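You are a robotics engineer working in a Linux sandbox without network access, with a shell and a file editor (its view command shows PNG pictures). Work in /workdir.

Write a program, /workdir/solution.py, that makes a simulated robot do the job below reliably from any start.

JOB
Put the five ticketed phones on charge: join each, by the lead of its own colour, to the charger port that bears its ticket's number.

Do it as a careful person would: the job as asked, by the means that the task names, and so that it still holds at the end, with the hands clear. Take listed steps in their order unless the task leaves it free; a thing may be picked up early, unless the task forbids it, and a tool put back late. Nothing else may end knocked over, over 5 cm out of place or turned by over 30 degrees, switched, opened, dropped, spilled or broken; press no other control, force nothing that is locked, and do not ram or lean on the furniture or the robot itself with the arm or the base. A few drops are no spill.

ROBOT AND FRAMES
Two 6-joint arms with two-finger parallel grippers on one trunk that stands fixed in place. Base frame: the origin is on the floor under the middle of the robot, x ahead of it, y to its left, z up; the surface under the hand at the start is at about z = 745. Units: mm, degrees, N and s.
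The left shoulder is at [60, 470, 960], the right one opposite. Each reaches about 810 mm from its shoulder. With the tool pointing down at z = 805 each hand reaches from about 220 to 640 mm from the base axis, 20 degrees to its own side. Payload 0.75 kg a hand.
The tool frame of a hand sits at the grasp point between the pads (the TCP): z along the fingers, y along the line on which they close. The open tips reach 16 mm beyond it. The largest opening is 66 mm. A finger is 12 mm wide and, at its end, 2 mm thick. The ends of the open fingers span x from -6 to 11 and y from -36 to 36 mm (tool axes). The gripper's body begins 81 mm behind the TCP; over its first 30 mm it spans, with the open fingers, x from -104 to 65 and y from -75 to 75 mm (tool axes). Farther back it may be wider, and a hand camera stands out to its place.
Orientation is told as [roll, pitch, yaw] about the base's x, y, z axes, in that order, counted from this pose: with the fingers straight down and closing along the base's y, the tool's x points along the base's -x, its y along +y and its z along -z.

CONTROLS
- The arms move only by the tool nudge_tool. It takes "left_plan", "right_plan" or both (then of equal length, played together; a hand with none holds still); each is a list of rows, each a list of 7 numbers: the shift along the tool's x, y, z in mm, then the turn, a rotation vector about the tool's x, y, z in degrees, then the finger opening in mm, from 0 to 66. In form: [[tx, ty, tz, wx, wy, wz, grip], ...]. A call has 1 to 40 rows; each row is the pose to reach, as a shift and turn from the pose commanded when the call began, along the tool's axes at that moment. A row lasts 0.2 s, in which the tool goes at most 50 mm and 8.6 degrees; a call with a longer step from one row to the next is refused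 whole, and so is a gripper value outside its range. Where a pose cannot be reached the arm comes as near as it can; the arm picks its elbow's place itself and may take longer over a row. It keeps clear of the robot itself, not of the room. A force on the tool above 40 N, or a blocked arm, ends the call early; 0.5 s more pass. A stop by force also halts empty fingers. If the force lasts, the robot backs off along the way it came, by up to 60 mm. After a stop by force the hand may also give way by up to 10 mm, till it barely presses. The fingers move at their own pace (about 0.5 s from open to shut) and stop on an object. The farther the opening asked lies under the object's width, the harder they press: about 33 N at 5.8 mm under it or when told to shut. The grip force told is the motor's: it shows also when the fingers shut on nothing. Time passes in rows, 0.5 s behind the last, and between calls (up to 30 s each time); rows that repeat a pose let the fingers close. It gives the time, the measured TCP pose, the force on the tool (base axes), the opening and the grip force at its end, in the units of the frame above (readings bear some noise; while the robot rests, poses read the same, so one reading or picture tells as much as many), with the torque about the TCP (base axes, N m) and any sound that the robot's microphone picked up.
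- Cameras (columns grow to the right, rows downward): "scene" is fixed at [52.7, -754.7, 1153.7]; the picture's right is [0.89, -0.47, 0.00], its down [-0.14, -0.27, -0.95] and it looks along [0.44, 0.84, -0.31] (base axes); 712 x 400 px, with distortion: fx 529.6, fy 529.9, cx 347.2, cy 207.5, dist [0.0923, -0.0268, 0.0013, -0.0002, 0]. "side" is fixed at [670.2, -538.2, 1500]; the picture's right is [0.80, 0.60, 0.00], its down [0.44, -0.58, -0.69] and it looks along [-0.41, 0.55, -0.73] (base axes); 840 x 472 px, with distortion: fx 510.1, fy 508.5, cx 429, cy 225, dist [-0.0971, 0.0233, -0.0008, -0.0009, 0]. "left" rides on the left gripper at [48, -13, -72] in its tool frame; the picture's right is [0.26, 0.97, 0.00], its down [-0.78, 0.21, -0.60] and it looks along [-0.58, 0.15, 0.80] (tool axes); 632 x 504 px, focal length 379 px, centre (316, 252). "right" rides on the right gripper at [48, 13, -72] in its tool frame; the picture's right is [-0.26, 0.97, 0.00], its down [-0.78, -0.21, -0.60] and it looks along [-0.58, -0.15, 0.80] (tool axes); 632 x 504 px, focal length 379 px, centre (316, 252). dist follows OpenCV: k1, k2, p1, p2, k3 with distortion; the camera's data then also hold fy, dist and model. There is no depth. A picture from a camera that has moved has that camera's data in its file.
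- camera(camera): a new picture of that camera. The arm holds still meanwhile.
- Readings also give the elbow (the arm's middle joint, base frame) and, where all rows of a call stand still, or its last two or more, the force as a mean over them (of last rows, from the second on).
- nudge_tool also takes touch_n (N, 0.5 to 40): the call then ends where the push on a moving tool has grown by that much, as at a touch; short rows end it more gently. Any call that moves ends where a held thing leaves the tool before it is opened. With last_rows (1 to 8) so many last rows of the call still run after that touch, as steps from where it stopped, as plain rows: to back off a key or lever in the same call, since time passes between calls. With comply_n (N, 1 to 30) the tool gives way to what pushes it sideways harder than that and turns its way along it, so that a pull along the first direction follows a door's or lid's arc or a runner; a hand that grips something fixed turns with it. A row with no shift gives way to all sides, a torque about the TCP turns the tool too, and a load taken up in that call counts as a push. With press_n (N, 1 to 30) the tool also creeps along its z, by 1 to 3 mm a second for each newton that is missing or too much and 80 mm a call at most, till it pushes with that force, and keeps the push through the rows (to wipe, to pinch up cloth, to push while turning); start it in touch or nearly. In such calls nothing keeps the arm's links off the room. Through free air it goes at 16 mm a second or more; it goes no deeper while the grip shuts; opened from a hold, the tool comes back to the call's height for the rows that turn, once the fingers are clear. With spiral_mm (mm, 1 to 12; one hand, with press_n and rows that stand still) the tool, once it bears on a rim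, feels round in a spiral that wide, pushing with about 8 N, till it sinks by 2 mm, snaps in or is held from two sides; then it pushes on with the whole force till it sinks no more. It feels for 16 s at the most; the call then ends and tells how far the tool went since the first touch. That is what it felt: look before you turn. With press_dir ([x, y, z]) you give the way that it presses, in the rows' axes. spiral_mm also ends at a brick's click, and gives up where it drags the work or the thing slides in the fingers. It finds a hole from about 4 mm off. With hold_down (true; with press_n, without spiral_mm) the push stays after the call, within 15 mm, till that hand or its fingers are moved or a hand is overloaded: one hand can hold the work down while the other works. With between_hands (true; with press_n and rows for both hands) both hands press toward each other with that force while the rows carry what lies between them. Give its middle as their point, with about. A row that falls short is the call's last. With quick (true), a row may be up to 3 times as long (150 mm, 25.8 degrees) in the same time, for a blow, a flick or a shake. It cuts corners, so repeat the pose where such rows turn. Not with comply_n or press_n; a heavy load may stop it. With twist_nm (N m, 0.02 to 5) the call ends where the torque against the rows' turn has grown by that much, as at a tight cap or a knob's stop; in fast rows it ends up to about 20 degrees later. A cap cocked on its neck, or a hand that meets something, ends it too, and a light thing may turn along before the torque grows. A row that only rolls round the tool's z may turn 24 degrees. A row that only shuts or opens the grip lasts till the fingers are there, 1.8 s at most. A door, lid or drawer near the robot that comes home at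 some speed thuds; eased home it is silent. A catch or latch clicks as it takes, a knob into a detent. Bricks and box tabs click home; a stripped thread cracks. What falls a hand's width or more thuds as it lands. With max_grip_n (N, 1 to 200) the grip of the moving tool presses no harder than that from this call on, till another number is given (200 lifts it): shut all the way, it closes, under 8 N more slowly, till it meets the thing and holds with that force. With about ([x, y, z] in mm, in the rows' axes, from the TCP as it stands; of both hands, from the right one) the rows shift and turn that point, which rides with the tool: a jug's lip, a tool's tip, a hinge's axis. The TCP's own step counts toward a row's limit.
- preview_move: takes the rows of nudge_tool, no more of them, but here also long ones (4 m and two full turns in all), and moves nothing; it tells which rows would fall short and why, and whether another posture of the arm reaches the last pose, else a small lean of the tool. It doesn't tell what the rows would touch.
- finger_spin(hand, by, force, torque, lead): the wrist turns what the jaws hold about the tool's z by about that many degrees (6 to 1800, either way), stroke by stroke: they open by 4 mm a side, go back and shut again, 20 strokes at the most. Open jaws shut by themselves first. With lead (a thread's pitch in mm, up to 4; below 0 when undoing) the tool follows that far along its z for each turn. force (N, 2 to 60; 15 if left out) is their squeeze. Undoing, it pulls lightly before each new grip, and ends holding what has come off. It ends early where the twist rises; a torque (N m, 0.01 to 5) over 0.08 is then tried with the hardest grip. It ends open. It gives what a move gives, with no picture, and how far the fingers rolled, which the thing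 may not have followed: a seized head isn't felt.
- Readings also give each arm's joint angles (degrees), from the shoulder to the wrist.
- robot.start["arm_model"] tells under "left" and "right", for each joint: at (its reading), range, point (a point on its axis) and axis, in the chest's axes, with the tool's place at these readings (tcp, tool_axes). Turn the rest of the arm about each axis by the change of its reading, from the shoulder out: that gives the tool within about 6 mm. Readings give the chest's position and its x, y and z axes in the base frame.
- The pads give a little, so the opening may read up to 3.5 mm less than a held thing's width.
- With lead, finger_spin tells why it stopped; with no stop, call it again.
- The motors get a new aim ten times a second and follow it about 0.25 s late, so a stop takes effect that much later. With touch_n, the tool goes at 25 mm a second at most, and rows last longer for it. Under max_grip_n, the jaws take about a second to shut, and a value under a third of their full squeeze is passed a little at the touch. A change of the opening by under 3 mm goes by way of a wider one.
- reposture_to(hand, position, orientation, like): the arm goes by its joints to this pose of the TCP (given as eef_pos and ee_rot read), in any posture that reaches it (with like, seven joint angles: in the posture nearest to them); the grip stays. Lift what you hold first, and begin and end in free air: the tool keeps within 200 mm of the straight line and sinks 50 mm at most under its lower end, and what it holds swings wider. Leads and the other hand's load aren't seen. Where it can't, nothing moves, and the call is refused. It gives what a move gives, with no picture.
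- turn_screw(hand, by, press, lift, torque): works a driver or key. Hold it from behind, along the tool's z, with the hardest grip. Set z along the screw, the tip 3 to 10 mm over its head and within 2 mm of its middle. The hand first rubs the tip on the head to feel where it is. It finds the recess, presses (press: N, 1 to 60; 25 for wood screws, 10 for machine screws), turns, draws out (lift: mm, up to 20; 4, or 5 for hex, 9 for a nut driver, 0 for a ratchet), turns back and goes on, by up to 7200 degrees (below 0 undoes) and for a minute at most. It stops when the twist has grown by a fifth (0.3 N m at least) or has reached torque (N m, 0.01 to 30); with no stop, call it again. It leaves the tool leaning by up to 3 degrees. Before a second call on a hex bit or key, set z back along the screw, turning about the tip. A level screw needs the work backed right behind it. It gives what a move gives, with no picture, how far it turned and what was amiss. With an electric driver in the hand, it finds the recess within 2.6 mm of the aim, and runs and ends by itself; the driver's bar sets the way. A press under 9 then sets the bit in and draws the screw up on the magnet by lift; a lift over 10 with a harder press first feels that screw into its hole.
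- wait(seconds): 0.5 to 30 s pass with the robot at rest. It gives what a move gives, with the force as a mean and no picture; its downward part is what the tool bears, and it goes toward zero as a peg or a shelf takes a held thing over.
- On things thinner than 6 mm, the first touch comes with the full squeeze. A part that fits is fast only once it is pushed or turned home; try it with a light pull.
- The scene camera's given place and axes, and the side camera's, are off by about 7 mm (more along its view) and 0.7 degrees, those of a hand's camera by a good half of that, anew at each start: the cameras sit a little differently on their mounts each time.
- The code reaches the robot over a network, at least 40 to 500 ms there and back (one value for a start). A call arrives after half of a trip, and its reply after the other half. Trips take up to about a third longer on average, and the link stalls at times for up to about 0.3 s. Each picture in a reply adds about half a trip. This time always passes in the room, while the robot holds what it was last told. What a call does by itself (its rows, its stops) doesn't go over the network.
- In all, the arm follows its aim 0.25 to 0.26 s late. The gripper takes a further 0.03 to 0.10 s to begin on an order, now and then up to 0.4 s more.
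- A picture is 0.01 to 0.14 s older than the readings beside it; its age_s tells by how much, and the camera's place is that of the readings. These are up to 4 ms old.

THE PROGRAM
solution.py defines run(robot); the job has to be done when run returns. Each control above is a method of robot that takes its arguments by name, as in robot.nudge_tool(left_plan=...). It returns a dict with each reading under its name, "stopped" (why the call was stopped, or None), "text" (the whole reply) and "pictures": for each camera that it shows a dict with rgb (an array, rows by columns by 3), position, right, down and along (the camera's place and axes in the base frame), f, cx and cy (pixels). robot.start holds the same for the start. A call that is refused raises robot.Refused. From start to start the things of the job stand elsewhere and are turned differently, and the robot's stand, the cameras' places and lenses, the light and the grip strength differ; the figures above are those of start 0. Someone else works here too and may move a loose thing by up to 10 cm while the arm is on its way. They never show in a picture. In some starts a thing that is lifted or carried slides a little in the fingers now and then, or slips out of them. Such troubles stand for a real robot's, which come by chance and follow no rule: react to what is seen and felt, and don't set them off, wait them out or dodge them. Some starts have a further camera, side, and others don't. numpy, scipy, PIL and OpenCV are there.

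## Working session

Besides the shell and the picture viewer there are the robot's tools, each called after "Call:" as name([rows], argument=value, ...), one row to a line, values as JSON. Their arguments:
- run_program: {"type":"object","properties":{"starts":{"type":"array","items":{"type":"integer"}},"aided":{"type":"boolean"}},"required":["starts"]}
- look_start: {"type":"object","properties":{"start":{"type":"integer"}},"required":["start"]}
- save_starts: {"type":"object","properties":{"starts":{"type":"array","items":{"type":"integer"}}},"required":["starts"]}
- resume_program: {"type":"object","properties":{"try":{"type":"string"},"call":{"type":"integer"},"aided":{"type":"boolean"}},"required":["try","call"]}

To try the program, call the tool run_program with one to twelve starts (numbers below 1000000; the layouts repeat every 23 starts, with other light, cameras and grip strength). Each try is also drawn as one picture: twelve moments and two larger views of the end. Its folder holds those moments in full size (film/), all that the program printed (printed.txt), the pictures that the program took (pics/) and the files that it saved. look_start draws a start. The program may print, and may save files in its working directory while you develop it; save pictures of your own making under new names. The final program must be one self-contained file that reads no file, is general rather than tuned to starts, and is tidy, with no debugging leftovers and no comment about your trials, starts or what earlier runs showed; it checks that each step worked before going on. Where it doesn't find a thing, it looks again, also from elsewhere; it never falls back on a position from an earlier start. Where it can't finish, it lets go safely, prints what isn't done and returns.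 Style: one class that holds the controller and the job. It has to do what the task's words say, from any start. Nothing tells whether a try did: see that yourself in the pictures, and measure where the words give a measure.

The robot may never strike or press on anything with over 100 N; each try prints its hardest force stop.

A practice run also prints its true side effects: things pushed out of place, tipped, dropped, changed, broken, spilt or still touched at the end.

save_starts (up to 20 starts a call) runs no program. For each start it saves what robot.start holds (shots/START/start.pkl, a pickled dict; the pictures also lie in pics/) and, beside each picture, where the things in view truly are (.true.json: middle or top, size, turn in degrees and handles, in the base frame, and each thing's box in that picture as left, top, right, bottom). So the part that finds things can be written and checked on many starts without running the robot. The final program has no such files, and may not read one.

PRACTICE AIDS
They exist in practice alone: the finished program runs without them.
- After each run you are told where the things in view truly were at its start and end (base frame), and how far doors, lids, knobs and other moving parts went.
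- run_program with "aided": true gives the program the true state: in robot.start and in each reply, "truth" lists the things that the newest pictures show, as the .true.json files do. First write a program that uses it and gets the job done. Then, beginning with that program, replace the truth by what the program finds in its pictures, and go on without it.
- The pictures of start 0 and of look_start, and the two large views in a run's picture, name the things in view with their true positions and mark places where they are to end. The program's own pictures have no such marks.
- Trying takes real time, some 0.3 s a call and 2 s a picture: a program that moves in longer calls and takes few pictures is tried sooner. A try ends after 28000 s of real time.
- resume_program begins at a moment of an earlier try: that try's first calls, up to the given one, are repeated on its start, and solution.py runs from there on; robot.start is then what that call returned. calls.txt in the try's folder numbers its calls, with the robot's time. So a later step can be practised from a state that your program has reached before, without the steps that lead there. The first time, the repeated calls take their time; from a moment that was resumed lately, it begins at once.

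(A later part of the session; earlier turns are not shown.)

```bash
cd /workdir && cat src/b_arm.py src/c_sight.py
```

```text
class ChargingJob:
    """The controller of both arms, their sight, and the job."""

    def __init__(self, robot):
        self.robot = robot
        self.arms = [self.new_arm("left", 1), self.new_arm("right", -1)]
        self.random = np.random.default_rng(0)
        self.leads, self.plugs, self.views = [], [], []
        self.time, self.snapped, self.popped = 0.0, False, False
        self.troubles = (RuntimeError, robot.Refused)
        self.table = np.full(MAP_SHAPE, UNSEEN, np.uint8)

    # ------------------------------------------------------------------ the arms

    def new_arm(self, name, side):
        start = self.robot.start
        model, chest = start["arm_model"][name], frame(shift=start["chest position"])
        chest[:3, :3] = Rotation.from_matrix(np.transpose(start["chest axes"])).as_matrix()
        home = frame(shift=model["tcp"])
        home[:3, :3] = Rotation.from_matrix(np.transpose(model["tool_axes"])).as_matrix()
        state = np.zeros(len(FIRST_SPREAD))
        state[RACK] = 525, 80, 745, 0
        arm = SimpleNamespace(
            name=name, side=side, home=chest @ home, rest=np.array(model["at"])[JOINTS] * DEG,
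            axes=unit(np.array(model["axis"])[JOINTS]) @ chest[:3, :3].T,
            pivots=carry(chest, np.array(model["point"])[JOINTS]), limits=np.array(model["range"])[JOINTS].T * DEG,
            state=state, covariance=np.diag(FIRST_SPREAD ** 2), white=None, held=None, grip=66.0,
            parked=False, located=False)
        arm.limits[0, ELBOW] = LEAST_BEND
        arm.mount = inverse(arm.home) @ self.camera_reading(start["pictures"][name])
        arm.joints = arm.last_seen = arm.rest
        self.take_readings(arm, start)
        arm.command = arm.joints + self.softness(arm, arm.joints)[0]
        return arm

    @staticmethod
    def camera_reading(picture):
        pose = frame(shift=picture["position"])
        pose[:3, :3] = Rotation.from_matrix(np.transpose([picture[k] for k in ("right", "down", "along")])).as_matrix()
        return pose

    @staticmethod
    def forward(arm, joints):
        """The tool's pose in the base frame, and how it turns and shifts with each joint."""
        pose, axes, pivots = np.eye(4), [], []
        for axis, pivot, angle in zip(arm.axes, arm.pivots, joints - arm.rest):
            axes.append(pose[:3, :3] @ axis)
            pivots.append(carry(pose, pivot))
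            turn = frame(axis * angle)
            turn[:3, 3] = pivot - turn[:3, :3] @ pivot
            pose = pose @ turn
        pose = pose @ arm.home
        return pose, np.c_[axes, np.cross(axes, pose[:3, 3] - pivots)].T

    def backward(self, arm, goal, joints):
        """The joint angles near the given ones that put the tool at a pose in the base frame, and the miss."""
        weights = np.array([200, 200, 200, 1, 1, 1])
        for _ in range(40):
            pose, jacobian = self.forward(arm, joints)
            miss = np.r_[twist(goal @ inverse(pose))[:3], goal[:3, 3] - pose[:3, 3]] * weights
            if np.abs(miss).max() < 0.01:
                break
            jacobian = jacobian * weights[:, None]
            step = np.linalg.solve(jacobian.T @ jacobian + 20 * np.eye(6), jacobian.T @ miss)
            joints = joints + step / max(1, np.abs(step).max() / 0.3)
        return joints, np.linalg.norm(miss)

    def take_readings(self, arm, reply):
        reading = hand_pose(reply[arm.name + "_eef_pos"], *reply[arm.name + "_ee_rot"])
        arm.joints = self.backward(arm, reading, np.array(reply[arm.name + "_joint angles"])[JOINTS] * DEG)[0]
        arm.width = reply[arm.name + "_gripper_width"]
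        arm.force, arm.torque = np.array(reply[arm.name + "_wrist_force"]), np.array(reply[arm.name + "_torque"])

    @staticmethod
    def rack(state):
        """The rack's pose in the base frame."""
        return frame((0, 0, state[RACK][3]), state[RACK][:3])

    def tool(self, arm, state=None):
        """Where the tool truly is."""
        state = arm.state if state is None else state
        return nudged(inverse(self.rack(state)) @ self.forward(arm, arm.joints + state[OFFSETS])[0], state[SLACK])

    def mount(self, arm, state=None):
        """Where the camera truly sits on the tool."""
        return nudged(arm.mount, (arm.state if state is None else state)[MOUNT])

    def camera(self, arm, state=None):
        return self.tool(arm, state) @ self.mount(arm, state)

    def joints_for(self, arm, pose, near, margin):
        """The joint readings at which the tool truly has a pose, or None if it is out of reach."""
        offsets = arm.state[OFFSETS]
        goal = self.rack(arm.state) @ pose @ inverse(nudged(np.eye(4), arm.state[SLACK]))
        joints, miss = self.backward(arm, goal, near + offsets)
        joints = joints - offsets
        inside = np.all((joints > arm.limits[0] + margin) & (joints < arm.limits[1] - margin))
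        return joints if miss < 0.5 and inside else None

    def route(self, arm, goals, stride, margin=BARE, leeway=40, start=None):
        """Joint readings along straight lines through the goals, or None if they leave the arm's reach.

        Where a line lies just out of reach, it is drawn in toward the shoulder, by the leeway at the most.
        """
        here, joints = start or (self.tool(arm), arm.joints)
        path, shoulder = [], carry(inverse(self.rack(arm.state)), arm.pivots[1])
        for goal in goals:
            change = twist(inverse(here) @ goal)
            count = int(max(np.linalg.norm(change[3:]) / stride, np.linalg.norm(change[:3]) / (6 * DEG))) + 1
            for part in np.arange(1, count + 1) / count:
                pose = nudged(here, change * part)
                inward = unit((shoulder - (pose @ WRIST)[:3]) * (1, 1, 0))
                tries = (self.joints_for(arm, shifted(pose, inward * way), joints, margin) for way in range(0, leeway + 1, 2))
                joints = next((each for each in tries if each is not None), None)
                if joints is None:
                    return None
                path.append(joints)
            here = goal
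        return path

    def softness(self, arm, joints):
        """The sag and the friction of each joint; the shoulder's grow with the arm's reach."""
        wrist, load = self.forward(arm, joints)[0] @ WRIST, np.ones(6)
        load[1] = np.hypot(*(wrist[:2] - arm.pivots[1][:2])) / 500
        return SAG * load, FRICTION * load

    def move(self, arm, *goals, stride=30.0, grip=None):
        """Takes the tool along straight lines through the goals."""
        path = self.route(arm, goals, stride)
        if path is None:
            raise RuntimeError(f"the {arm.name} hand cannot reach that far")
        if grip is not None:
            arm.grip = float(grip)
        self.glide(arm, path)

    def glide(self, arm, path):
        """Runs through joint readings, and eases to a halt."""
        path = [arm.joints, *path]
        while np.abs(path[-1] - path[-2])[:3].max() > 0.5 * DEG:
            path.insert(-1, 0.45 * path[-2] + 0.55 * path[-1])
        for piece in np.array_split(path[1:], len(path) // 30 + 1):
            self.follow(arm, piece)

    def follow(self, arm, path):
        """Runs through joint readings; each joint is sent beyond its aim by what its friction swallows."""
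        before = reached = arm.joints
        play = arm.command - before - self.softness(arm, before)[0]
        commands, way, run = [arm.command], np.zeros(6), np.zeros(6)
        for aim in path:
            step = np.where(np.abs(aim - reached) > SMALLEST_STEP, aim - reached, 0)
            run = np.where(step * way < 0, 0, run) + np.abs(step)
            reached, way = reached + step, np.where(step != 0, np.sign(step), way)
            sag, friction = self.softness(arm, aim)
            beyond = np.maximum(friction - 0.08 * DEG, way * play) * (FRICTION > 0)
            commands.append(np.where(way != 0, reached + sag + way * beyond, arm.command))
        self.send(arm, commands[1:])
        sag, friction = self.softness(arm, arm.joints)
        went = arm.joints - before
        play = np.clip(commands[-1] - arm.joints - sag, -friction - 0.4 * DEG, friction + 0.4 * DEG)
        sliding = (run > 0.5 * DEG) | (went * way > 0.1 * DEG)
        arm.command = arm.joints + sag + np.where(sliding & (FRICTION > 0), way * friction, play)

    def send(self, arm, commands):
        """Sends the motors through a list of aims, as rows of shifts and turns."""
        poses = [self.forward(arm, command)[0] for command in (arm.command, *commands)]
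        rows = []
        for last, pose in zip(poses, poses[1:]):
            change = twist(inverse(last) @ pose)
            count = int(max(np.linalg.norm(change[3:]) / 49, np.linalg.norm(change[:3]) / (8.4 * DEG))) + 1
            for part in np.arange(1, count + 1) / count:
                row = twist(inverse(poses[0]) @ nudged(last, change * part))
                rows.append([*row[3:].tolist(), *(row[:3] / DEG).tolist(), arm.grip])
        arm.command = commands[-1]
        self.nudge(arm, (rows + rows[-1:])[-40:])

    def leverage(self, arm, point):
        """Where a point that rides with the tool is, and how it shifts with each joint."""
        at, shift = slope(lambda state: carry(self.tool(arm, state), point), arm.state, FIRST_SPREAD * 1e-3)
        return at, shift[:, OFFSETS]

    def trim(self, arm, point, place):
        """A small step of the three large joints that takes a point, which rides with the tool, to a place."""
        at, shift = self.leverage(arm, point)
        step = np.linalg.solve(shift[:, :3], place - at)
        self.follow(arm, [arm.joints + np.r_[step / max(1, np.abs(step).max() / (3 * DEG)), 0, 0, 0]])

    def settle(self, arm, goal, tolerance):
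        """Trims the fingertips to their place in a pose; gives how far they stay above it.

        The tolerance tells how far they may lie off: along, across, above and below.
        """
        place = carry(goal, TIPS)
        for count in range(4):
            along, across, up = (carry(self.tool(arm), TIPS) - place) @ level(goal)[:3, :3]
            if count == 3 or np.all(np.less((abs(along), abs(across), up, -up), tolerance)) or (count and arm.force[2] > 6):
                break
            self.trim(arm, TIPS, place + (0, 0, up if -tolerance[3] < up < 0 else 0))
        if max(abs(along), abs(across)) > 7:
            raise RuntimeError(f"the {arm.name} hand did not get to its place")
        return up

    def nudge(self, arm, rows):
        reply = self.robot.nudge_tool(**{arm.name + "_plan": rows})
        for each in self.arms:
            self.take_readings(each, reply)
        self.listen(reply)
        self.time = reply["time"]
        if reply["stopped"]:
            arm.command = arm.joints + self.softness(arm, arm.joints)[0]
            raise RuntimeError(f"the {arm.name} hand was stopped: {reply['stopped']}")

    def listen(self, reply):
        self.snapped |= "snap" in reply["text"]
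        self.popped |= "pop" in reply["text"]

    def set_grip(self, arm, width):
        arm.grip = float(width)
        self.nudge(arm, [[0, 0, 0, 0, 0, 0, arm.grip]] * 2)

    # ------------------------------------------------------------------ getting about

    def other(self, arm):
        return self.arms[arm is self.arms[0]]

    def from_base(self, arm, place, **angles):
        return hand_pose(np.subtract(place, arm.state[RACK][:3]), **angles)

    def ready_pose(self, arm):
        return self.from_base(arm, (360, 220 * arm.side, 900))

    def spare_reach(self, arm, poses):
        """About how much farther the arm could stretch than it has to for some poses."""
        wrists = (self.rack(arm.state) @ poses @ WRIST)[..., :3]
        return REACH - np.linalg.norm(wrists - arm.pivots[1], axis=-1)

    def ease(self, arm, pose, margin=AMPLE):
        """How far (degrees) the wrist stays from lying straight on its way down to a pose; 0 if out of reach."""
        if self.spare_reach(arm, pose) < -15:
            return 0
        ready = self.ready_pose(arm)
        path = self.route(arm, (raised(pose), pose), 60, margin, 0, (ready, self.joints_for(arm, ready, arm.rest, 0)))
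        return 0 if path is None else max(np.min(path, 0)[WRIST_BEND] / DEG, 0)

    def has_room(self, pose, opening):
        """Whether a hand at this pose stays clear of the rack and of the plugs in it."""
        x, y, z = carry(pose, np.r_[finger_points(opening), GRIPPER_BODY]).T
        hits = (x > -2) & (z < np.where(np.abs(y) < CHARGER[1][1] + 10, CHARGER[1][2], HOLE_HEIGHT + PHONE[2]) + 5)
        for plug in self.plugs:
            hits |= plug.seated & (x > -38) & (np.abs(y - plug.hole) < 14) & (z < HOLE_HEIGHT + 9)
        return not hits.any()

    def travel(self, arm, goal, grip=None):
        """Goes up, across and down to a pose, with the other hand out of the way."""
        self.park(self.other(arm))
        arm.parked = False
        here, there = raised(self.tool(arm)), raised(goal)
        halfway = hand_pose((here + there)[:3, 3] / 2, yaw=-30 * arm.side)
        for detour, bend in (([], 12), ([halfway], 8), ([], 5), ([halfway], 2), ([self.ready_pose(arm)], 0)):
            path = self.route(arm, (here, *detour, there, goal), 60)
            if path is not None and np.min(path, 0)[WRIST_BEND] > bend * DEG:
                break
        self.move(arm, here, *detour, there, goal, stride=20 if arm.held else 35, grip=grip)

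    def park(self, arm):
        """Lifts a hand and takes it aside by its joints, which works from any posture."""
        if not arm.parked:
            up = self.route(arm, [raised(self.tool(arm))], 40) or [arm.joints - (0, 10 * DEG, 0, 0, 0, 0)]
            aside = self.joints_for(arm, self.from_base(arm, (320, 370 * arm.side, 960)), arm.rest, 0)
            count = int(np.max(np.abs(aside - up[-1]) / DEG / (3, 3, 4, 5, 5, 5))) + 2
            self.glide(arm, [*up[:-1], *np.linspace(up[-1], aside, count)])
            arm.parked = True

    # ------------------------------------------------------------------ sight

    def new_view(self, arm, picture):
        """A picture with the table's grey made white, split into channels and classes of colour."""
        rgb = cv2.GaussianBlur(np.asarray(picture["rgb"], np.float32), (0, 0), 0.7)
        if arm.white is None:
            high, low = rgb.max(2), rgb.min(2)
            arm.white = np.median(rgb[(high > 70) & (high < 240) & (low > 0.78 * high)], 0)
        rgb /= arm.white
        hue, saturation, high = cv2.split(cv2.cvtColor(rgb, cv2.COLOR_RGB2HSV))
        chroma = saturation * high
        classes = np.full(hue.shape, OTHER, np.uint8)
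        classes[(saturation < 0.15) & (high > 0.55)] = GREY
        classes[(np.abs(hue - 30) < 8) & (saturation > 0.25) & (saturation < 0.62) & (high > 0.25)] = WOOD
        brownish = (hue > 13) & (hue < 60) & ((hue < 38) | (saturation < 0.5))
        classes[(saturation > 0.3) & (high > 0.3) & ~brownish] = PAINT
        classes[(high < 0.5) & (chroma < 0.09)] = DARK
        view = SimpleNamespace(focal=picture["f"], centre=np.array([picture["cx"], picture["cy"]]), hue=hue,
                               channels=[high - chroma, high, (rgb[..., 0] - rgb[..., 2]) * 1.5, chroma, None],
                               classes=classes, size=np.array(hue.shape[::-1]))
        view.covered = self.finger_mask(arm, view)
        return view

    def finger_mask(self, arm, view):
        """The pixels that the hand itself, or the plug in it, takes up."""
        hulls = [(FINGER_HULL + (0, arm.width / 2, 0)) * (1, side, 1) for side in (-1, 1)]
        hulls = [np.int32(project(view, self.mount(arm), hull)) for hull in hulls]
        mask = cv2.morphologyEx(np.uint8(view.classes == DARK), cv2.MORPH_OPEN, np.ones((25, 25)))
        mask[:max(hull[0, 1] for hull in hulls) + 15] = 0
        for hull in hulls:
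            cv2.fillConvexPoly(mask, cv2.convexHull(hull), 1)
        mask = cv2.dilate(mask, np.ones((5, 5)))
        if arm.held:
            (length, width, height), nose = arm.held.size.body, arm.held.size.nose
            for box in (corners((-length - 40, 0), width, height), corners((0, nose[0]), *nose[1:])):
                fill(mask, view, self.mount(arm), carry(arm.held.in_hand, box), 1)
        return mask

    def look(self, arm):
        """Takes a picture, and corrects the arm's estimate by what it shows of the rack."""
        reply = self.robot.camera(camera=arm.name)
        self.listen(reply)
        picture = reply["pictures"][arm.name]
        arm.joints = self.backward(arm, self.camera_reading(picture) @ inverse(arm.mount), arm.joints)[0]
        view = self.new_view(arm, picture)
        self.age_estimate(arm)
        view.rack_points = self.sight_rack(arm, view)
        view.camera = self.camera(arm)
        return view

    def age_estimate(self, arm):
        """The slack of the joints is the less known, the farther they have moved."""
        kept = np.ones(len(arm.state))
        kept[SLACK] = 0.97 * np.exp(-np.linalg.norm(arm.joints - arm.last_seen) / (70 * DEG))
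        arm.state, arm.last_seen = arm.state * kept, arm.joints
        arm.covariance = arm.covariance * np.outer(kept, kept) + np.diag((1 - kept ** 2) * FIRST_SPREAD ** 2)

    @staticmethod
    def match_edges(view, camera, edges, reach, hidden):
        """Seeks each edge point across its edge; gives the points, where they were found and the edges' normals."""
        outward = unit(np.cross(edges.tangent, edges.point - camera[:3, 3]))
        outward *= -np.sign(np.sum(outward * edges.higher, 1, keepdims=True))
        points = edges.point + outward * edges.radius[:, None]
        pixels = project(view, camera, points)
        normals = unit(project(view, camera, points + edges.tangent) - pixels)[:, ::-1] * (-1, 1)
        normals *= np.sign(np.sum((pixels - project(view, camera, points + outward)) * normals, 1, keepdims=True))
        shown = edges.shown & np.all((pixels > 4) & (pixels < view.size - 5), 1)
        shown &= (points - camera[:3, 3]) @ camera[:3, 2] > 20
        offsets = np.arange(-reach - 1.5, reach + 1.6, 0.5)
        lines = pixels[:, None] + offsets[:, None] * normals[:, None]
        profiles = np.zeros(lines.shape[:2])
        for channel in set(edges.channel):
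            profiles[edges.channel == channel] = sample(view.channels[channel], lines[edges.channel == channel])
        rise, offsets = profiles[:, 4:] - profiles[:, :-4], offsets[3:-3]
        best = np.argmax(rise[:, 1:-1] * (1 - 0.4 * (offsets / reach) ** 2), 1)
        left, peak, right = (rise[np.arange(len(rise)), best + k] for k in range(3))
        fraction = np.clip(0.5 * (left - right) / np.minimum(left - 2 * peak + right, -1e-6), -1, 1)
        hits = pixels + (offsets[best] + 0.5 * fraction)[:, None] * normals
        if hidden is not None:
            shown &= ~sample(hidden, hits[:, None] + np.array([[-2], [0], [2]]) * normals[:, None]).any(1)
        found = shown & (peak > 0.07) & (peak >= np.maximum(left, right))
        return points[found], hits[found], normals[found], shown.sum()

    def fit_edges(self, view, camera_at, edges_from, prior, covariance, guess, reaches, hidden=None):
        """Finds the parameters at which a model's edges lie on those of the picture."""
        information, spread = np.linalg.inv(covariance), np.sqrt(np.diag(covariance))
        result = SimpleNamespace(value=prior, covariance=covariance, agreeing=0, share=0.0)
        for reach in reaches:
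            camera = camera_at(guess)
            points, hits, normals, shown = self.match_edges(view, camera, edges_from(camera[:3, 3]), reach, hidden)
            if len(points) < 8:
                return result
            for _ in range(2):
                misses, jacobian = slope(lambda value: np.sum((project(view, camera_at(value), points) - hits) * normals, 1),
                                         guess, spread * 1e-3)
                scale = 0.5 * reach
                weighted = jacobian.T / (1 + (misses / scale) ** 2) ** 2 / scale ** 2
                system = weighted @ jacobian + information
                guess = guess - np.linalg.solve(system, weighted @ misses + information @ (guess - prior))
        agreeing = np.sum(np.abs(misses) < 1.2)
        return SimpleNamespace(value=guess, covariance=np.linalg.inv(system), agreeing=agreeing, share=agreeing / shown)

    def sight_fingers(self, arm):
        """Finds where the camera sits on the hand, from the outline of the open fingers."""
        view = self.new_view(arm, self.robot.start["pictures"][arm.name])
        view.channels[HIGH] = np.minimum(view.channels[HIGH], 1.0)
        edges, smooth = finger_edges(arm.width), cv2.GaussianBlur(np.minimum(view.channels[HIGH], 0.6), (0, 0), 2)
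        shifts = np.array(list(itertools.product(range(-14, 15), range(-14, 15), range(-12, 13, 3))), float)
        points = edges.point - (shifts @ arm.mount[:3, :3].T)[:, None]
        across = unit(np.cross(edges.tangent, edges.point - arm.mount[:3, 3]))
        across *= np.sign(np.sum(across * edges.higher, 1, keepdims=True))
        contrast = sum(side * sample(smooth, project(view, arm.mount, points + side * across), 0.4) for side in (-1, 1))
        guess = arm.state.copy()
        guess[MOUNT][3:] = shifts[contrast.sum(1).argmax()]
        fit = self.fit_edges(view, lambda state: self.mount(arm, state), lambda eye: edges,
                             arm.state, arm.covariance, guess, (8, 5, 3, 2, 1.5))
        if fit.share > 0.4:
            arm.state, arm.covariance = fit.value, fit.covariance

    def sight_rack(self, arm, view):
        """Corrects the estimate by the rack's edges; gives the number of edge points that agree with it."""
        camera = self.camera(arm)
        _, jacobian = slope(lambda state: twist(inverse(camera) @ self.camera(arm, state)), arm.state, FIRST_SPREAD * 1e-3)
        doubt = jacobian @ arm.covariance @ jacobian.T
        distance = np.hypot(camera[0, 3], camera[2, 3] - HOLE_HEIGHT)
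        blur = view.focal * np.sqrt(np.trace(doubt[:3, :3]) + np.trace(doubt[3:, 3:]) / distance ** 2)
        guess, needed, taken = arm.state, 12, {plug.hole for plug in self.plugs if plug.seated}
        if blur > 15:
            guess = guess + arm.covariance @ jacobian.T @ np.linalg.solve(doubt, self.seek_rack(view, camera, doubt))
            needed = 80
        reaches = [reach for reach in (10, 7, 4, 3, 2, 2) if reach < max(4 * blur, 5)]
        fit = self.fit_edges(view, lambda state: self.camera(arm, state), lambda eye: rack_edges(eye, taken),
                             arm.state, arm.covariance, guess, reaches, view.covered)
        if fit.agreeing < needed or fit.share < 0.45:
            return 0
        arm.state, arm.covariance = fit.value, fit.covariance
        return fit.agreeing

    def seek_rack(self, view, camera, doubt):
        """The change of the camera's pose at which the rack's colours best match the picture."""
        points, kinds = rack_patches()
        local = carry(inverse(camera), points)
        scores = [cv2.GaussianBlur(np.float32((view.classes == kind) * 2.0 - 0.7) * (1 - view.covered), (0, 0), 2)
                  for kind in range(OTHER)]
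        changes = self.random.multivariate_normal(np.zeros(6), doubt, 12000)
        for scatter in (0.3, 0.2, 0.12, 0.07, 0.04, 0.02, 0):
            seen = (local - changes[:, None, 3:]) @ Rotation.from_rotvec(changes[:, :3]).as_matrix()
            pixels = project(view, np.eye(4), seen)
            score = sum(sample(image, pixels[:, kinds == kind]).sum(1) for kind, image in enumerate(scores))
            score -= np.sum(changes @ np.linalg.inv(doubt) * changes, 1)
            best = changes[np.argsort(-score)[:60]]
            spread = np.cov(best.T) * 0.2 + np.diag([0.05] * 3 + [20] * 3) ** 2 * scatter ** 2
            changes = np.r_[best, best.repeat(40, 0) + self.random.multivariate_normal(np.zeros(6), spread, 2400)]
        return best[0]
```

```bash
cd /workdir && cat src/d_things.py
```

```text
    # ------------------------------------------------------------------ tickets and plugs

    @staticmethod
    def patch(view, middle, half, shape):
        """The pixels of a level rectangle, or None if the picture does not show all of it."""
        x, y = np.meshgrid(*(np.linspace(h, -h, count) for h, count in zip(half, shape)), indexing="ij")
        pixels = project(view, view.camera, np.dstack([x, y, 0 * x]) + middle)
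        hidden = sample(view.covered, pixels, 1).any()
        return None if hidden or blocked(view.camera[:3, 3], np.array([middle], float), *CHARGER)[0] else pixels

    def read_tickets(self, views):
        """Pairs each phone with the port whose label looks like its ticket's number; False if one is not seen well."""
        def clearest(middle, half, shape):
            seen = [(view, self.patch(view, middle, half, shape)) for view in views if view.rack_points]
            seen = [(view, pixels) for view, pixels in seen if pixels is not None]
            return max(seen, key=lambda pair: np.prod(np.ptp(pair[1], axis=(0, 1))), default=None)

        tickets = [clearest((35.5, y, 47), (16, 12), (33, 25)) for y in BAYS]
        labels = [clearest((17.7, y, 70), (16.6, 13.1), (39, 31)) for y in PORTS]
        cases = [clearest((9, y, 47), (4, 15), (5, 15)) for y in BAYS]
        if any(seen is None for seen in tickets + labels + cases):
            return False
        tickets, labels = ([sample(view.channels[HIGH], pixels) for view, pixels in seen] for seen in (tickets, labels))
        likeness = np.array([[cv2.matchTemplate(label, ticket, cv2.TM_CCOEFF_NORMED).max() for label in labels]
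                             for ticket in tickets])
        bays, ports = linear_sum_assignment(-likeness)
        if likeness[bays, ports].min() < 0.7:
            return False
        for number, (port, (view, pixels)) in enumerate(zip(ports, cases)):
            hues, chroma, high = (sample(image, np.round(pixels))
                                  for image in (view.hue * DEG, view.channels[CHROMA], view.channels[HIGH]))
            lead = SimpleNamespace(number=number, hue=np.arctan2(np.median(np.sin(hues)), np.median(np.cos(hues))),
                                   strength=np.median(chroma / (high + DIMNESS)))
            large, small = (SimpleNamespace(name=f"the {kind} plug for bay {number + 1}", lead=lead, kind=kind, hole=hole,
                                            size=PLUGS[kind], pose=frame(shift=(-100, hole, 0)), seated=False, seen=False,
                                            turns=0, setbacks=0, ways=[], mistakes=[], spots=[])
                            for kind, hole in (("large", PORTS[port]), ("small", BAYS[number])))
            large.partner, small.partner, lead.plugs = small, large, (large, small)
            self.leads.append(lead)
            self.plugs += [large, small]
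        return True

    @staticmethod
    def tint(view, lead, strictness=2):
        """How strongly each pixel shows a lead's colour; without strictness, blurred edges stay where they are."""
        away = view.hue * np.float32(DEG) - np.float32(lead.hue)
        likeness = np.cos(away) - strictness * np.abs(np.sin(away))
        return 3 * view.channels[CHROMA] * (np.maximum(likeness, 0) if strictness else likeness)

    def chart(self, view):
        """Sorts a picture's pixels by the leads' colours, and draws what it shows of the table into the map."""
        view.labels = np.full(view.hue.shape, FREE, np.uint8)
        for lead in self.leads:
            view.labels[self.tint(view, lead) > 1.2 * lead.strength * (view.channels[HIGH] + DIMNESS)] = lead.number
        free, round_it = view.labels == FREE, np.ones((7, 7))
        view.labels[free & (cv2.erode(view.labels, round_it) < cv2.dilate(view.labels * ~free, round_it))] = SEAM
        rays = unit(np.dstack([np.indices(view.size).T - view.centre, np.full(view.hue.shape, view.focal)]))
        too_far = -rays @ view.camera[2, :3] < max(0.42, view.camera[2, 3] / 450)
        view.loose = np.where(too_far | (view.covered > 0), np.uint8(UNSEEN), view.labels)
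        for number, bay in enumerate(BAYS):
            phone = corners((-2, PHONE[0]), *PHONE[1:]) + (0, bay, HOLE_HEIGHT)
            view.loose[fill(np.full_like(view.labels, UNSEEN), view, view.camera, phone, number) == view.labels] = UNSEEN
        for plug in self.plugs:
            if plug.seated:
                fill(view.loose, view, view.camera, carry(seat_of(plug), corners((-28, 0), 20, 10)), UNSEEN)
        view.layers = [layer(view, height, 2) for height in LAYERS]
        view.table = layer(view, LAYERS[0])
        self.table = np.where(view.table == UNSEEN, self.table, view.table)
        self.views.append(view)

    def lumps(self, lead):
        """Places where the recent pictures agree on a lump of a lead's colour, thicker than its cable."""
        scores, found = [], []
        for number, height in enumerate(LAYERS):
            total, least, count = 0, 1, 0
            for labels in (view.layers[number] for view in self.views):
                own, leads, unseen = (cv2.GaussianBlur(np.float32(part), (0, 0), 2.25)
                                      for part in (labels == lead.number, labels < FREE, labels == UNSEEN))
                bulk = own / (1 - 0.7 * (leads - own)) - 3 * np.maximum(cv2.blur(own, (31, 31)) - 0.25, 0)
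                seen = unseen < 0.3
                total, least, count = total + bulk * seen, np.minimum(least, np.where(seen, bulk, 1)), count + seen
            scores.append((count > (number > 0)) * (total / np.maximum(count, 1) + least) / 2 - height / 1000)
        best = np.max(scores, 0)
        while len(found) < 8 and best.max() > 0.42:
            row, column = np.unravel_index(best.argmax(), best.shape)
            height = LAYERS[np.argmax([score[row, column] for score in scores])]
            found.append(np.r_[MAP_CORNER + (2 * row, 2 * column), height])
            cv2.circle(best, (int(column), int(row)), 7, 0, -1)
        return found

    def spot_plug(self, plug):
        """Where the recent pictures most likely show a loose plug, or None."""
        loose, best = [end for end in plug.lead.plugs if not end.seated], None
        fits = [self.refit(end) for end in loose if end.seen]
        for place in [None, *self.lumps(plug.lead)]:
            if place is not None:
                fits += [self.fit_plug(end, *guess) for end in loose for guess in self.guesses(end, place)]
            fits = sorted(filter(None, fits), key=lambda fit: -fit.merit)
            best = next((fit for fit in fits if fit.plug is plug and (fit is fits[0] or apart(fit.pose, fits[0].pose) > 12)), None)
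            if best and best.quality > 0.85:
                break
        return best

    def refit(self, plug):
        return self.fit_plug(plug, angles_of(plug.pose), middle_of(plug.pose))

    def witnesses(self, place):
        """The recent pictures that show all round a place; the three closest, the closest first."""
        ring = place + grid((-14, 0, 14), (-14, 0, 14), (0,))[None]
        views = [view for view in self.views if (place - view.camera[:3, 3]) @ view.camera[:3, 2] > 20
                 and np.sum(sample(view.loose, project(view, view.camera, ring), UNSEEN) == UNSEEN) < 4]
        return sorted(views, key=lambda view: np.linalg.norm(place - view.camera[:3, 3]))[:3]

    @staticmethod
    def match_stencil(views, plug, angles, places):
        """How well a plug's stencil matches the pictures at each of some angles, and at which of the places."""
        worth = np.array([[0.6] * FREE + [1, 0], [0.3] * FREE + [-1, 0]])
        worth[:, plug.lead.number] = -1, 1
        turns = Rotation.from_euler("xyz", angles, degrees=True).as_matrix()
        above = places[:, 2] - resting_height(plug.size, turns)[:, None]
        scores = np.minimum(above + 1, 0) / 20 - np.clip(above, 0, 25) / 400 - np.abs(angles) @ [[0.0005], [0.001], [0]]
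        for view in views:
            points, weights = plug_stencil(plug.size, unit(places.mean(0) - view.camera[:3, 3]) @ turns)
            pixels = project(view, view.camera, np.float32(points @ turns.transpose(0, 2, 1))[:, None] + np.float32(places[:, None]))
            labels = sample(view.loose, pixels.reshape(-1, len(weights), 2), UNSEEN)
            scores += (worth[np.int8(weights > 0), labels] @ np.abs(weights)).reshape(scores.shape) / len(views)
        return scores.max(1), places[scores.argmax(1)]

    def guesses(self, plug, place):
        """Two ways, of different headings, in which a plug may lie near a place: its angles and its middle."""
        steps = np.arange(-10, 10.1, 2.5)
        angles = grid((0, 90), (0, -35, 35) if place[2] > 10 else (0,), range(0, 360, 15))
        scores, places = self.match_stencil(self.witnesses(place), plug, angles, place + grid(steps, steps, (0,)))
        first = scores.argmax()
        second = np.argmax(scores * (np.cos((angles[:, 2] - angles[first, 2]) * DEG) < 0.7))
        return [(angles[index], places[index]) for index in (first, second) if scores[index] > max(0.4, scores[first] - 0.2)]

    def fit_plug(self, plug, angles, place):
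        """Fits a loose plug: first its stencil to its colour in several pictures, then its outline to the closest."""
        views = self.witnesses(place)
        if not views:
            return None
        view, ray = views[0], place - views[0].camera[:3, 3]
        ways = np.array([(1, 0, 0), (0, 1, 0), ray / ray[2]])
        for scale in (1, 1, 1, 0.5, 0.25):
            steps = np.array([0, -scale, scale])
            turns = grid((0, 90), angles[1] + 14 * steps, angles[2] + 8 * steps)
            scores, places = self.match_stencil(views, plug, turns, place + grid(2 * steps, 2 * steps, 7 * steps) @ ways)
            angles, place = turns[scores.argmax()], places[scores.argmax()]
        if scores.max() < 0.45:
            return None
        guess = frame(Rotation.from_euler("xyz", angles, degrees=True).as_rotvec(), place)
        guess = shifted(guess, ways[2] * max(resting_height(plug.size, guess[:3, :3]) - place[2], -2))
        guess = guess @ frame(shift=(plug.size.body[0] / 2, 0, 0))
        view.channels[TINT] = self.tint(view, plug.lead)
        hidden = np.uint8((view.loose != FREE) & (view.loose != plug.lead.number))
        reaches = np.maximum(np.array([3, 2, 1.2, 0.8]) * view.focal / np.linalg.norm(ray), 2)
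        fit = self.fit_edges(view, lambda change: inverse(nudged(guess, change)) @ view.camera,
                             lambda eye: plug_edges(eye, plug.size), np.zeros(6),
                             np.diag([3 * DEG, 5 * DEG, 5 * DEG, 3, 2, 2]) ** 2, np.zeros(6), reaches, hidden)
        pose = nudged(guess, fit.value) if fit.share > 0.45 else guess
        quality = 0.7 * scores.max() + 0.3 * fit.share
        merit = quality - 0.1 * sum(apart(pose, mistake) < 10 for mistake in plug.mistakes[-3:])
        if plug.seen:
            merit += 0.15 * (same_place(pose, plug.pose) and quality > 0.6) - min(apart(pose, plug.pose), 150) / 2500
        close = sum(np.linalg.norm(place - each.camera[:3, 3]) < 2 * NEAR_LOOK for each in views)
        return SimpleNamespace(plug=plug, pose=pose, quality=quality, merit=merit, close_looks=close, score=scores.max(), share=fit.share)

    def sight_held_plug(self, arm, view):
        """Finds how the plug sits between the fingers; False if it is not seen there."""
        plug, middle, opening = arm.held, frame(shift=(-12, 0, 0)), arm.width + PAD_GIVE
        last = cant_of(inverse(plug.in_hand))
        square = plug.in_hand @ middle @ frame((last * DEG, 0, 0))
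        spread = np.diag([5 * DEG, 12 * DEG, 2 * DEG, 5, 0.4, 4]) ** 2

        def placed(change):
            return nudged(square, np.r_[0, change[1:]]) @ frame((-change[0], 0, 0)) @ inverse(middle)

        def fitted(cant, guess, reaches):
            return self.fit_edges(view, lambda change: inverse(placed(change)) @ self.mount(arm),
                                  lambda eye: plug_edges(eye, plug.size, placed(guess), opening),
                                  np.r_[cant * DEG, np.zeros(5)], spread, guess, reaches)

        view.channels[TINT], fits = self.tint(view, plug.lead), []
        cants = [cant for cant in (last, *sorted(range(-75, 91, 15), key=abs))
                 if abs(np.abs([np.cos(cant * DEG), np.sin(cant * DEG)]) @ plug.size.body[1:] - opening) < 1.5]
        for cant, (pitch, along, up) in itertools.product(cants, HELD_GUESSES):
            fit = fitted(cant, np.array([cant * DEG, pitch * DEG, 0, along, 0, up]), (12, 8, 5, 3))
            fits.append((fit.share * fit.agreeing * (1 - abs(cant - last) / 400), cant, fit))
            if fit.share > (0.72 if abs(cant) < 8 else 0.85):
                break
        _, cant, best = max(fits, key=lambda entry: entry[0], default=(0, 0, None))
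        if best is None or best.share < 0.5:
            return False
        view.channels[TINT] = self.tint(view, plug.lead, 0)
        plug.in_hand, plug.fit = placed(fitted(cant, best.value, (2, 2, 2)).value), best
        return True

    def draped(self, arm, view, lead, points):
        """Whether a picture shows another lead at some points that ride with the tool."""
        labels = sample(view.labels, project(view, self.mount(arm), points[None]), UNSEEN)
        return np.mean((labels < SEAM) & (labels != lead.number)) > 0.06

    @staticmethod
    def sight_phone(view, plug):
        """Where a picture shows the front of a small plug's phone, or None."""
        poses = [phone_pose(plug.hole, drawn, False) for drawn in np.arange(-3, 80, 0.5)]
        poses += [phone_pose(plug.hole + aside, drawn, True) for drawn, aside in grid(range(46, 155, 2), range(-12, 13, 3))]
        own, stencil = np.float32(view.labels == plug.lead.number), phone_stencil()
        own[view.covered > 0] = np.nan
        inside, outside = (sample(own, project(view, view.camera, np.array([carry(pose, points) for pose in poses])), np.nan)
                           for points in stencil)
        scores = np.nan_to_num(inside - outside).mean(1)
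        return poses[scores.argmax()] if scores.max() > 0.3 else None

    def sight_seat(self, view, plug):
        """What a picture shows at a plug's hole: how much more of its colour than of bare ground, and its gap or None."""
        hole = self.sight_phone(view, plug) if plug.kind == "small" else None
        seats = [(seat_of(plug) if hole is None else hole) @ frame((0, 0, swing * DEG)) for swing in (0, -6, 6, -12, 12)]
        backs = np.array([carry(seat, grid((-21, -18, -15, -12), (-4, 0, 4), (4,))) for seat in seats])
        shown = np.where(view.covered > 0, np.uint8(UNSEEN), view.labels)
        labels = sample(shown, project(view, view.camera, backs), UNSEEN)
        presence = np.mean(labels == plug.lead.number, 1) - np.mean(labels == FREE, 1)
        seat, view.channels[TINT] = seats[presence.argmax()], self.tint(view, plug.lead)
        fit = self.fit_edges(view, lambda change: inverse(nudged(seat, change)) @ view.camera,
                             lambda eye: plug_edges(eye, plug.size), np.zeros(6),
                             np.diag([3 * DEG, 4 * DEG, 5 * DEG, 4, 1, 0.5]) ** 2, np.zeros(6), (12, 8, 5, 3, 2),
                             np.uint8((shown != FREE) & (shown != plug.lead.number)))
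        return presence.max(), -fit.value[3] if fit.share > 0.5 and fit.covariance[3, 3] < 1 else None
```

```bash
cd /workdir && sed -n 1,300p src/e_job.py
```

```text
    # ------------------------------------------------------------------ looking about

    def survey(self):
        """Finds the rack with both hands, reads the tickets and notes where the plugs lie."""
        views = []
        for arm in self.arms:
            self.sight_fingers(arm)
        for aside in ((0, 0, 0), (-40, 50, 40), (20, -30, -30)):
            for arm in self.arms:
                seen = []
                for place, pitch in (((400, 130, 960), -25), ((380, 20, 930), -10), ((400, 260, 930), -15)):
                    self.travel(arm, self.from_base(arm, np.add(place, aside) * (1, arm.side, 1), pitch=pitch))
                    seen.append(self.look(arm))
                for y in (0, 150, 260) if arm.side > 0 else (-175, -290, -360):
                    goal = hand_pose(np.add((-160, y, 150), aside), pitch=-5)
                    if any(view.rack_points for view in seen) and self.ease(arm, goal, SCANT):
                        self.travel(arm, goal)
                        seen.append(self.look(arm))
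                arm.located = arm.located or sum(view.rack_points > 0 for view in seen) >= 3
                views += [view for view in seen if view.rack_points]
            if all(arm.located for arm in self.arms) and self.read_tickets(views):
                break
        else:
            raise RuntimeError("the charger and the tickets could not be made out")
        for view in views:
            self.chart(view)
        for y in range(-300, 301, 150):
            self.look_down((-285, y), NEAR_LOOK, self.nearer_arms(y))
        for plug in self.plugs:
            fit = self.spot_plug(plug)
            if fit and fit.merit > 0.6:
                plug.pose, plug.seen = fit.pose, True
        for plug in self.plugs:
            plug.side = 1 if plug.pose[1, 3] > plug.partner.pose[1, 3] else -1

    def nearer_arms(self, y):
        """Both arms; first the one on whose side a place lies."""
        return sorted(self.arms, key=lambda arm: -arm.side * (y + arm.state[RACK][1]))

    def look_down(self, place, height, arms, offset=(0, 0)):
        """Looks down on a place of the table with the first hand that gets there; gives the picture, or None."""
        for aside, arm in itertools.product((0, 45, 90), arms):
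            x, y = min(place[0] + 24 - height / 3, -55) + offset[0], place[1] + (aside + offset[1]) * arm.side
            goal = hand_pose((x, y, height))
            if self.ease(arm, goal, SCANT) > 10:
                self.travel(arm, goal, grip=66)
                self.chart(self.look(arm))
                return self.views[-1]
        return None

    def find(self, plug):
        """Finds a plug from close above, from two sides if in doubt; looks all over the table if need be."""
        self.views, last = [], middle_of(plug.pose)[:2]
        others = grid((-80, -240), np.arange(-440, 441, 160) + self.random.uniform(-40, 40))
        others = sorted(others, key=lambda place: np.hypot(*(place - last)))
        if plug.partner.seated:
            others = [place for place in others if abs(place[1] - plug.partner.hole) < 450]
        for place, height in [(last, NEAR_LOOK), (last, WIDE_LOOK), *((place, WIDE_LOOK) for place in others)]:
            offset = (0, 0)
            for _ in range(4):
                between = abs(place[1] + self.arms[0].state[RACK][1]) < 70
                self.look_down(place, height, self.nearer_arms(plug.hole if between else place[1]), offset)
                fit = self.spot_plug(plug)
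                if not fit or fit.merit < 0.5:
                    break
                plain = fit.quality > 0.82 and middle_of(fit.pose)[2] < 6 and not plug.setbacks
                if fit.close_looks + plain >= 2 and fit.merit > 0.68:
                    plug.pose, plug.seen = fit.pose, True
                    return
                if fit.close_looks == 3:
                    break
                place, height, offset = middle_of(fit.pose), NEAR_LOOK, ((0, 0), (-45, 35), (10, -35))[fit.close_looks]
        if not fit or fit.merit < 0.45 or not fit.close_looks:
            raise RuntimeError("it was not found")
        plug.pose, plug.seen = fit.pose, True

    # ------------------------------------------------------------------ planning

    def crossings(self):
        """For each lead and each other one, how often the recent pictures show it between two bits of the other."""
        counts = np.zeros((UNSEEN + 1, UNSEEN + 1))
        for view in self.views:
            thin = np.where(cv2.blur(np.float32(view.table < SEAM), (25, 25)) > 0.6, UNSEEN, view.table)
            for step in itertools.product(range(-8, 9, 2), range(0, 9, 2)):
                one, other = np.roll(thin, step, (0, 1)), np.roll(thin, np.negative(step), (0, 1))
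                between = (one == other) & (one != thin)
                np.add.at(counts, (thin[between], one[between]), 1)
        return counts

    def working_order(self):
        """The plugs, lead by lead, so that none is pulled from under another lead, and few come to lie under one.

        What slack a lead has left trails toward where it came from. A lead twists where one end is carried past the
        other, and would roll a loose plug over; so that is left for its second end.
        """
        def covers(lead, plug):
            low, high = sorted(end.hole for end in lead.plugs)
            trail = 0.45 * (1 - (high - low) / SLACK_SPAN) * np.mean([end.pose[1, 3] - end.hole for end in lead.plugs])
            outside = max(low + min(trail, 0) - plug.pose[1, 3], plug.pose[1, 3] - high - max(trail, 0))
            return np.clip(1 - outside / 50, 0, 1) * (1 + (abs(trail) > 60))

        def hindrance(leads):
            return sum(sum(covers(lead, plug) for lead in leads[:rank]) ** 2 * (0.5 + abs(plug.hole - plug.pose[1, 3]) / 200)
                       + 5 * sum(on_top[later.number, lead.number] for lead in leads[:rank])
                       for rank, later in enumerate(leads) for plug in later.plugs)

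        def strain(plug):
            span = plug.side * (plug.hole - plug.partner.pose[1, 3])
            return max(30 - span, span / 100)

        crossings = self.crossings()
        on_top = crossings > 2 * crossings.T + 15
        leads = min(itertools.permutations(self.leads), key=hindrance)
        return [plug for lead in leads for plug in sorted(lead.plugs, key=strain)]

    def clutter(self, lead, place, width, opening):
        """How much of the room that the open fingers need round a part of a lead is taken up by other things.

        A cable that hangs above the table counts for less; it is known by a second picture that sees past it.
        """
        x, y = np.meshgrid(np.arange(-8, 8.1), np.arange(-opening / 2 - 3, opening / 2 + 3.1))
        pixels = cells(carry(place, np.dstack([x, y, 0 * x])))
        labels = sample(self.table, pixels, UNSEEN)
        others = (labels < FREE) & ((labels != lead.number) | (np.abs(y) > width / 2 + 2.5))
        seen = np.array([sample(view.table, pixels, UNSEEN) for view in self.witnesses(place[:3, 3])] + [labels])
        hanging = np.any((seen == FREE) | ((seen == lead.number) & (np.abs(y) < width / 2)), 0)
        return np.mean(others * (1 - 0.7 * hanging)) + 0.1 * np.mean(labels == UNSEEN)

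    def trace(self, plug):
        """Level poses along a lying plug and its cable: how far behind its front, and whether the map shows bare cable."""
        place, across, track = level(plug.pose) @ frame(shift=(10, 0, 0)), np.arange(-6, 6.1), []
        place[2, 3] = CABLE
        for behind in range(-5, 151, 5):
            place = nudged(place, (0, 0, 0, -5, 0, 0))
            own = sample(self.table, cells(carry(place, [[(0, y, 0) for y in across]])), UNSEEN)[0] == plug.lead.number
            bare = behind > 30 and 3 <= own.sum() <= 9
            if bare:
                place = nudged(place, (0, 0, -across[own].mean() / 9, 0, across[own].mean(), 0))
            track.append(SimpleNamespace(pose=place, behind=behind, bare=bare))
        return track

    def covers(self, plug, track):
        """Where all pictures agree that another lead passes over a plug's track: how far along it, and how high."""
        room, found = grid((-1.25, 1.25), (-1.5, 0, 1.5), np.arange(middle_of(plug.pose)[2], 43, 3)), []
        for step in track:
            points = carry(step.pose, room)[None]
            labels = np.reshape([sample(view.loose, project(view, view.camera, points), UNSEEN)
                                 for view in self.witnesses(step.pose[:3, 3])], (-1, len(room)))
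            others = (labels < FREE) & (labels != plug.lead.number)
            taken = others.any(0) & np.all(others | (labels == UNSEEN), 0)
            found.append(np.c_[step.behind - room[taken, 0], points[0, taken, 2]])
        return np.concatenate(found).T

    def plan_draw(self, grip, lying, covers):
        """Settles how far a plug is drawn back before it is lifted; gives the cost of the leads that stay in the way.

        It should come out from under all that lies before the fingers, and these must not run into what lies behind them.
        """
        (along, height), pose, way = covers, lying @ grip.pose, -grip.place[:3, 0]
        behind = along - grip.behind + np.interp(height, (15, OVER_CABLES), (0, 55 * np.tan(grip.lean * DEG)))
        need, usual = along[behind < 0].max(initial=-20) + 20, 25 if grip.on_body else min(grip.behind + 15, 70)
        draw = min(max(need, usual), behind[behind >= 0].min(initial=200) - 10)
        while draw > 0 and not (pose[0, 3] + way[0] * draw > ROOM[0] - 40
                                and self.has_room(shifted(pose, 1.3 * way * draw), grip.opening - 8)):
            draw -= 5
        grip.draw = way * max(draw, 0) @ pose[:3, :3]
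        return (7 * (need > max(draw, 0) + 5) + 3 * np.any(np.abs(behind) < 6)
                + np.interp(along[behind >= 0].min(initial=200), (38, 60), (12, 0)))

    def grips(self, plug):
        """Ways to take a loose plug by its body, or else by its cable; the best come first."""
        (lying, width, height), track, found = footing(plug), self.trace(plug), []
        squarely = width > height and abs(plug.pose[2, 0]) < 0.3
        for behind, spare in itertools.product((12.5, 16, 9.5, 19, 6, 22, 1), (14, 8)):
            clutter = self.clutter(plug.lead, lying @ frame(shift=(-behind, 0, 0)), width, width + spare)
            headroom = 2 if clutter > 0.01 and not plug.setbacks % 2 else 7 + 4 * bool(plug.spots)
            for lean, cant, reverse, cost in (REAR_STANCES if behind > 5 else FRONT_STANCES) + UPRIGHT_STANCES:
                found.append(SimpleNamespace(
                    pose=canted(grip_on(height, lean, behind, reverse), cant, width), place=lying, behind=behind, lean=lean,
                    opening=width + spare, parting=height + headroom, on_body=True,
                    plugs_in=squarely and lean < 0 and 9 < behind < 20,
                    cost=cost + 40 * clutter + abs(behind - 13) / 8 * (behind > 5) + 0.3 * (spare < 10)))
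        for step in (step for step in track if step.bare and lying[2, 3] < 12):
            clutter = self.clutter(plug.lead, step.pose, 2 * CABLE, 15)
            for lean, cant, reverse, cost in CABLE_STANCES + UPRIGHT_STANCES:
                found.append(SimpleNamespace(
                    pose=inverse(lying) @ step.pose @ canted(grip_on(2 * CABLE, lean, 0, reverse), cant, 0), place=step.pose,
                    behind=step.behind, lean=lean, opening=15, parting=8, on_body=False, plugs_in=False,
                    cost=cost + 40 * clutter + step.behind / 40 + max(5 - 2 * plug.setbacks, 0)))
        found, covers = [grip for grip in found if self.has_room(lying @ grip.pose, grip.opening)], self.covers(plug, track)
        for grip in found:
            grip.cost += self.plan_draw(grip, lying, covers) + min(plug.setbacks, 5) * 0.7 * self.random.random()
            grip.cost += max(0, ROOM[0] - 20 - (lying @ grip.pose)[0, 3]) / 15 * (1 + plug.setbacks)
        return lying, sorted(found, key=lambda grip: grip.cost)

    def ease_at_hole(self, arm, plug, held_at):
        """With how much ease a hand that holds a plug so gets it home."""
        return self.ease(arm, seat_of(plug, -plug.size.nose[0] - 3) @ held_at, SCANT)

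    def plan_leg(self, plug):
        """The hand and the grip with which to take a plug, and the way on from there; or None.

        It is plugged in directly, after it has gone from hand to hand once or there and back, or else laid down again.
        """
        (lying, grips), best = self.grips(plug), None
        on_edge = not any(grip.plugs_in for grip in grips) and footing(plug)[1] < footing(plug)[2]
        for grip, (rank, arm) in itertools.product(grips, enumerate(self.nearer_arms(plug.hole))):
            rear, front = covered_by(grip.pose)
            ways = {"laid down": 4 + 2 * on_edge + rank * (1.5 + 2 * len(plug.spots))}
            if grip.on_body and (rear > -10 if rank else front < -11):
                ways["passed"] = (1.5 if rank else 3) + plug.ways.count("passed")
            if grip.plugs_in and self.spare_reach(arm, seat_of(plug) @ grip.pose) > 3 + 6 * rank * (1 + plug.setbacks):
                ways["direct"] = 0.2 * rank + plug.ways.count("direct")
            if best and grip.cost + min(ways.values()) >= best.cost:
                continue
            taking = self.ease(arm, lying @ grip.pose)
            if taking > 8:
                if "direct" in ways:
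                    plugging = self.ease_at_hole(arm, plug, grip.pose)
                    ways["direct"] += max(0, 20 - plugging) / 8 if plugging > 8 else np.inf
                way = min(ways, key=ways.get)
                cost = grip.cost + ways[way] + max(0, 20 - taking) / 15 + max(0, 12 - self.spare_reach(arm, lying @ grip.pose)) / 6
                if best is None or cost < best.cost:
                    best = SimpleNamespace(arm=arm, grip=grip, way=way, cost=cost)
        return best

    def choose_leg(self, plug):
        """Plans how to take a plug; the worse the best grip is, the more looks are first taken along its cable."""
        leg = self.plan_leg(plug)
        for bearable, behind, height, offset in ((2, 65, NEAR_LOOK, (0, 0)), (5, 35, NEAR_LOOK, (25, -45)),
                                                 (12, 90, WIDE_LOOK, (-30, 40))):
            if leg is None or leg.grip.cost > bearable:
                self.look_down(carry(plug.pose, (-behind, 0, 0)), height, sorted(self.arms, key=lambda arm: arm.parked), offset)
                leg = self.plan_leg(plug)
        if leg is None:
            raise RuntimeError("no hand reaches it")
        return leg

    def plan_pass(self, giver, at_front):
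        """The poses of both hands, the giver's first, in which the other takes the held plug in the air; or None."""
        plug, best, most = giver.held, None, 12
        given, taken = inverse(plug.in_hand), second_grip(plug, at_front)
        if taken is None:
            return None
        between = (giver.side * (roll_of(taken) - roll_of(given)) - 70 * DEG) % np.pi + 70 * DEG
        given, taken = (frame((turn - roll_of(grip), 0, 0)) @ grip for grip, turn in ((given, -giver.side * between), (taken, 0)))
        x, y, z = np.subtract(MEETING, giver.state[RACK][:3])
        y = np.clip(y, plug.partner.hole - 200, plug.partner.hole + 200) if plug.partner.seated else y
        for yaw, roll in itertools.product((0, 20, -20), range(20, 100, 15)):
            pose = frame((0, 0, yaw * DEG * giver.side), (x, y, z)) @ frame((roll * DEG * giver.side, 0, 0))
            ease = self.ease(giver, pose @ given) if between - roll * DEG < 105 * DEG else 0
            if ease > most:
                ease = min(ease, self.ease(self.other(giver), pose @ taken))
            if ease > most:
                best, most = (pose @ given, pose @ taken), ease
            if most > 25:
                break
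        return best

    def clearances(self, plug, spots):
        """How far a plug would lie from the other leads at each of some spots."""
        clear = np.uint8((self.table == FREE) | (self.table == plug.lead.number))
        for other in self.plugs:
            if other is not plug:
                pose, tail = seat_of(other) if other.seated else other.pose, 90 if other is plug.partner else 45
                cv2.line(clear, *np.int32(cells(carry(pose, [(5, 0, 0), (-tail, 0, 0)]))), 0, 34 if other.seated else 16)
        outline = np.array([(along, side, 0, 1) for along, width in ((-36, 0), (-24, 6), (-12, 8), (0, 8), (6, 0))
                            for side in (-width, width)])
        return sample(cv2.distanceTransform(clear, cv2.DIST_L2, 3), cells((spots @ outline.T).transpose(0, 2, 1))).min(1)

    def free_spot(self, arm, plug, held_at, near=None):
        """A clear place where this hand can lay a plug down, best within reach of the hand that plugs it in; or None.

        The stiff lead swings a plug round when it is let go, the farther the more it was carried sideways, and
        rolls it over if it is laid close to the lead's other end or beyond it.
        """
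        x, y, turn = grid(range(*ROOM, 10), range(-400, 401, 10), (0, -15, 15)).T
        now = heading(plug.pose) / DEG
        swung = np.clip(now + (y - plug.pose[1, 3]) / 3.5, min(now, -60), max(now, 60))
        spots = level_poses(x, y, np.clip(swung, -60, 60) + turn)
        taker = self.nearer_arms(plug.hole)[0]
        spare = np.min([[self.spare_reach(taker, level_poses(x, y, swung + doubt) @ grip_on(8, lean, 12.5))
                         for lean in (-33, -18, 0)] for doubt in (-15, 15)], 0)
        costs = np.maximum(25 - spare.max(0), 0) / 2 + np.clip((20 - spare[:2].max(0)) / 5, 0, 6)
        if near is not None:
            costs = np.minimum(costs, 10) + np.maximum(np.abs(np.hypot(x - near[0], y - near[1]) - 45) - 15, 0) / 3
        anchor = (seat_of(plug.partner) if plug.partner.seated else plug.partner.pose)[:2, 3]
        costs += np.abs(turn) / 8 + np.abs(y - plug.pose[1, 3]) / 60 + np.abs(x + 110) / 60
        if plug.side * (plug.pose[1, 3] - anchor[1]) > 0:
            costs += np.clip((115 - plug.side * (y - anchor[1])) / 5, 0, 15)
        costs += np.maximum(150 - np.hypot(*(carry(plug.pose, (-150, 0, 0))[:2] - np.c_[x, y]).T), 0) / 12
        costs -= np.minimum(self.clearances(plug, spots), 20)
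        costs += np.maximum(np.hypot(x - anchor[0], y - anchor[1]) - SLACK_SPAN, 0) / (2 if plug.partner.seated else 20)
        costs += sum(8 * np.exp(-np.hypot(x - spot[0], y - spot[1]) / 40) for spot in plug.spots)
        for index in np.argsort(costs + 1000 * (self.spare_reach(arm, spots @ held_at) < 5))[:400]:
            if self.has_room(spots[index] @ held_at, 30) and self.ease(arm, spots[index] @ held_at) > 10:
                return spots[index]
        return None
```

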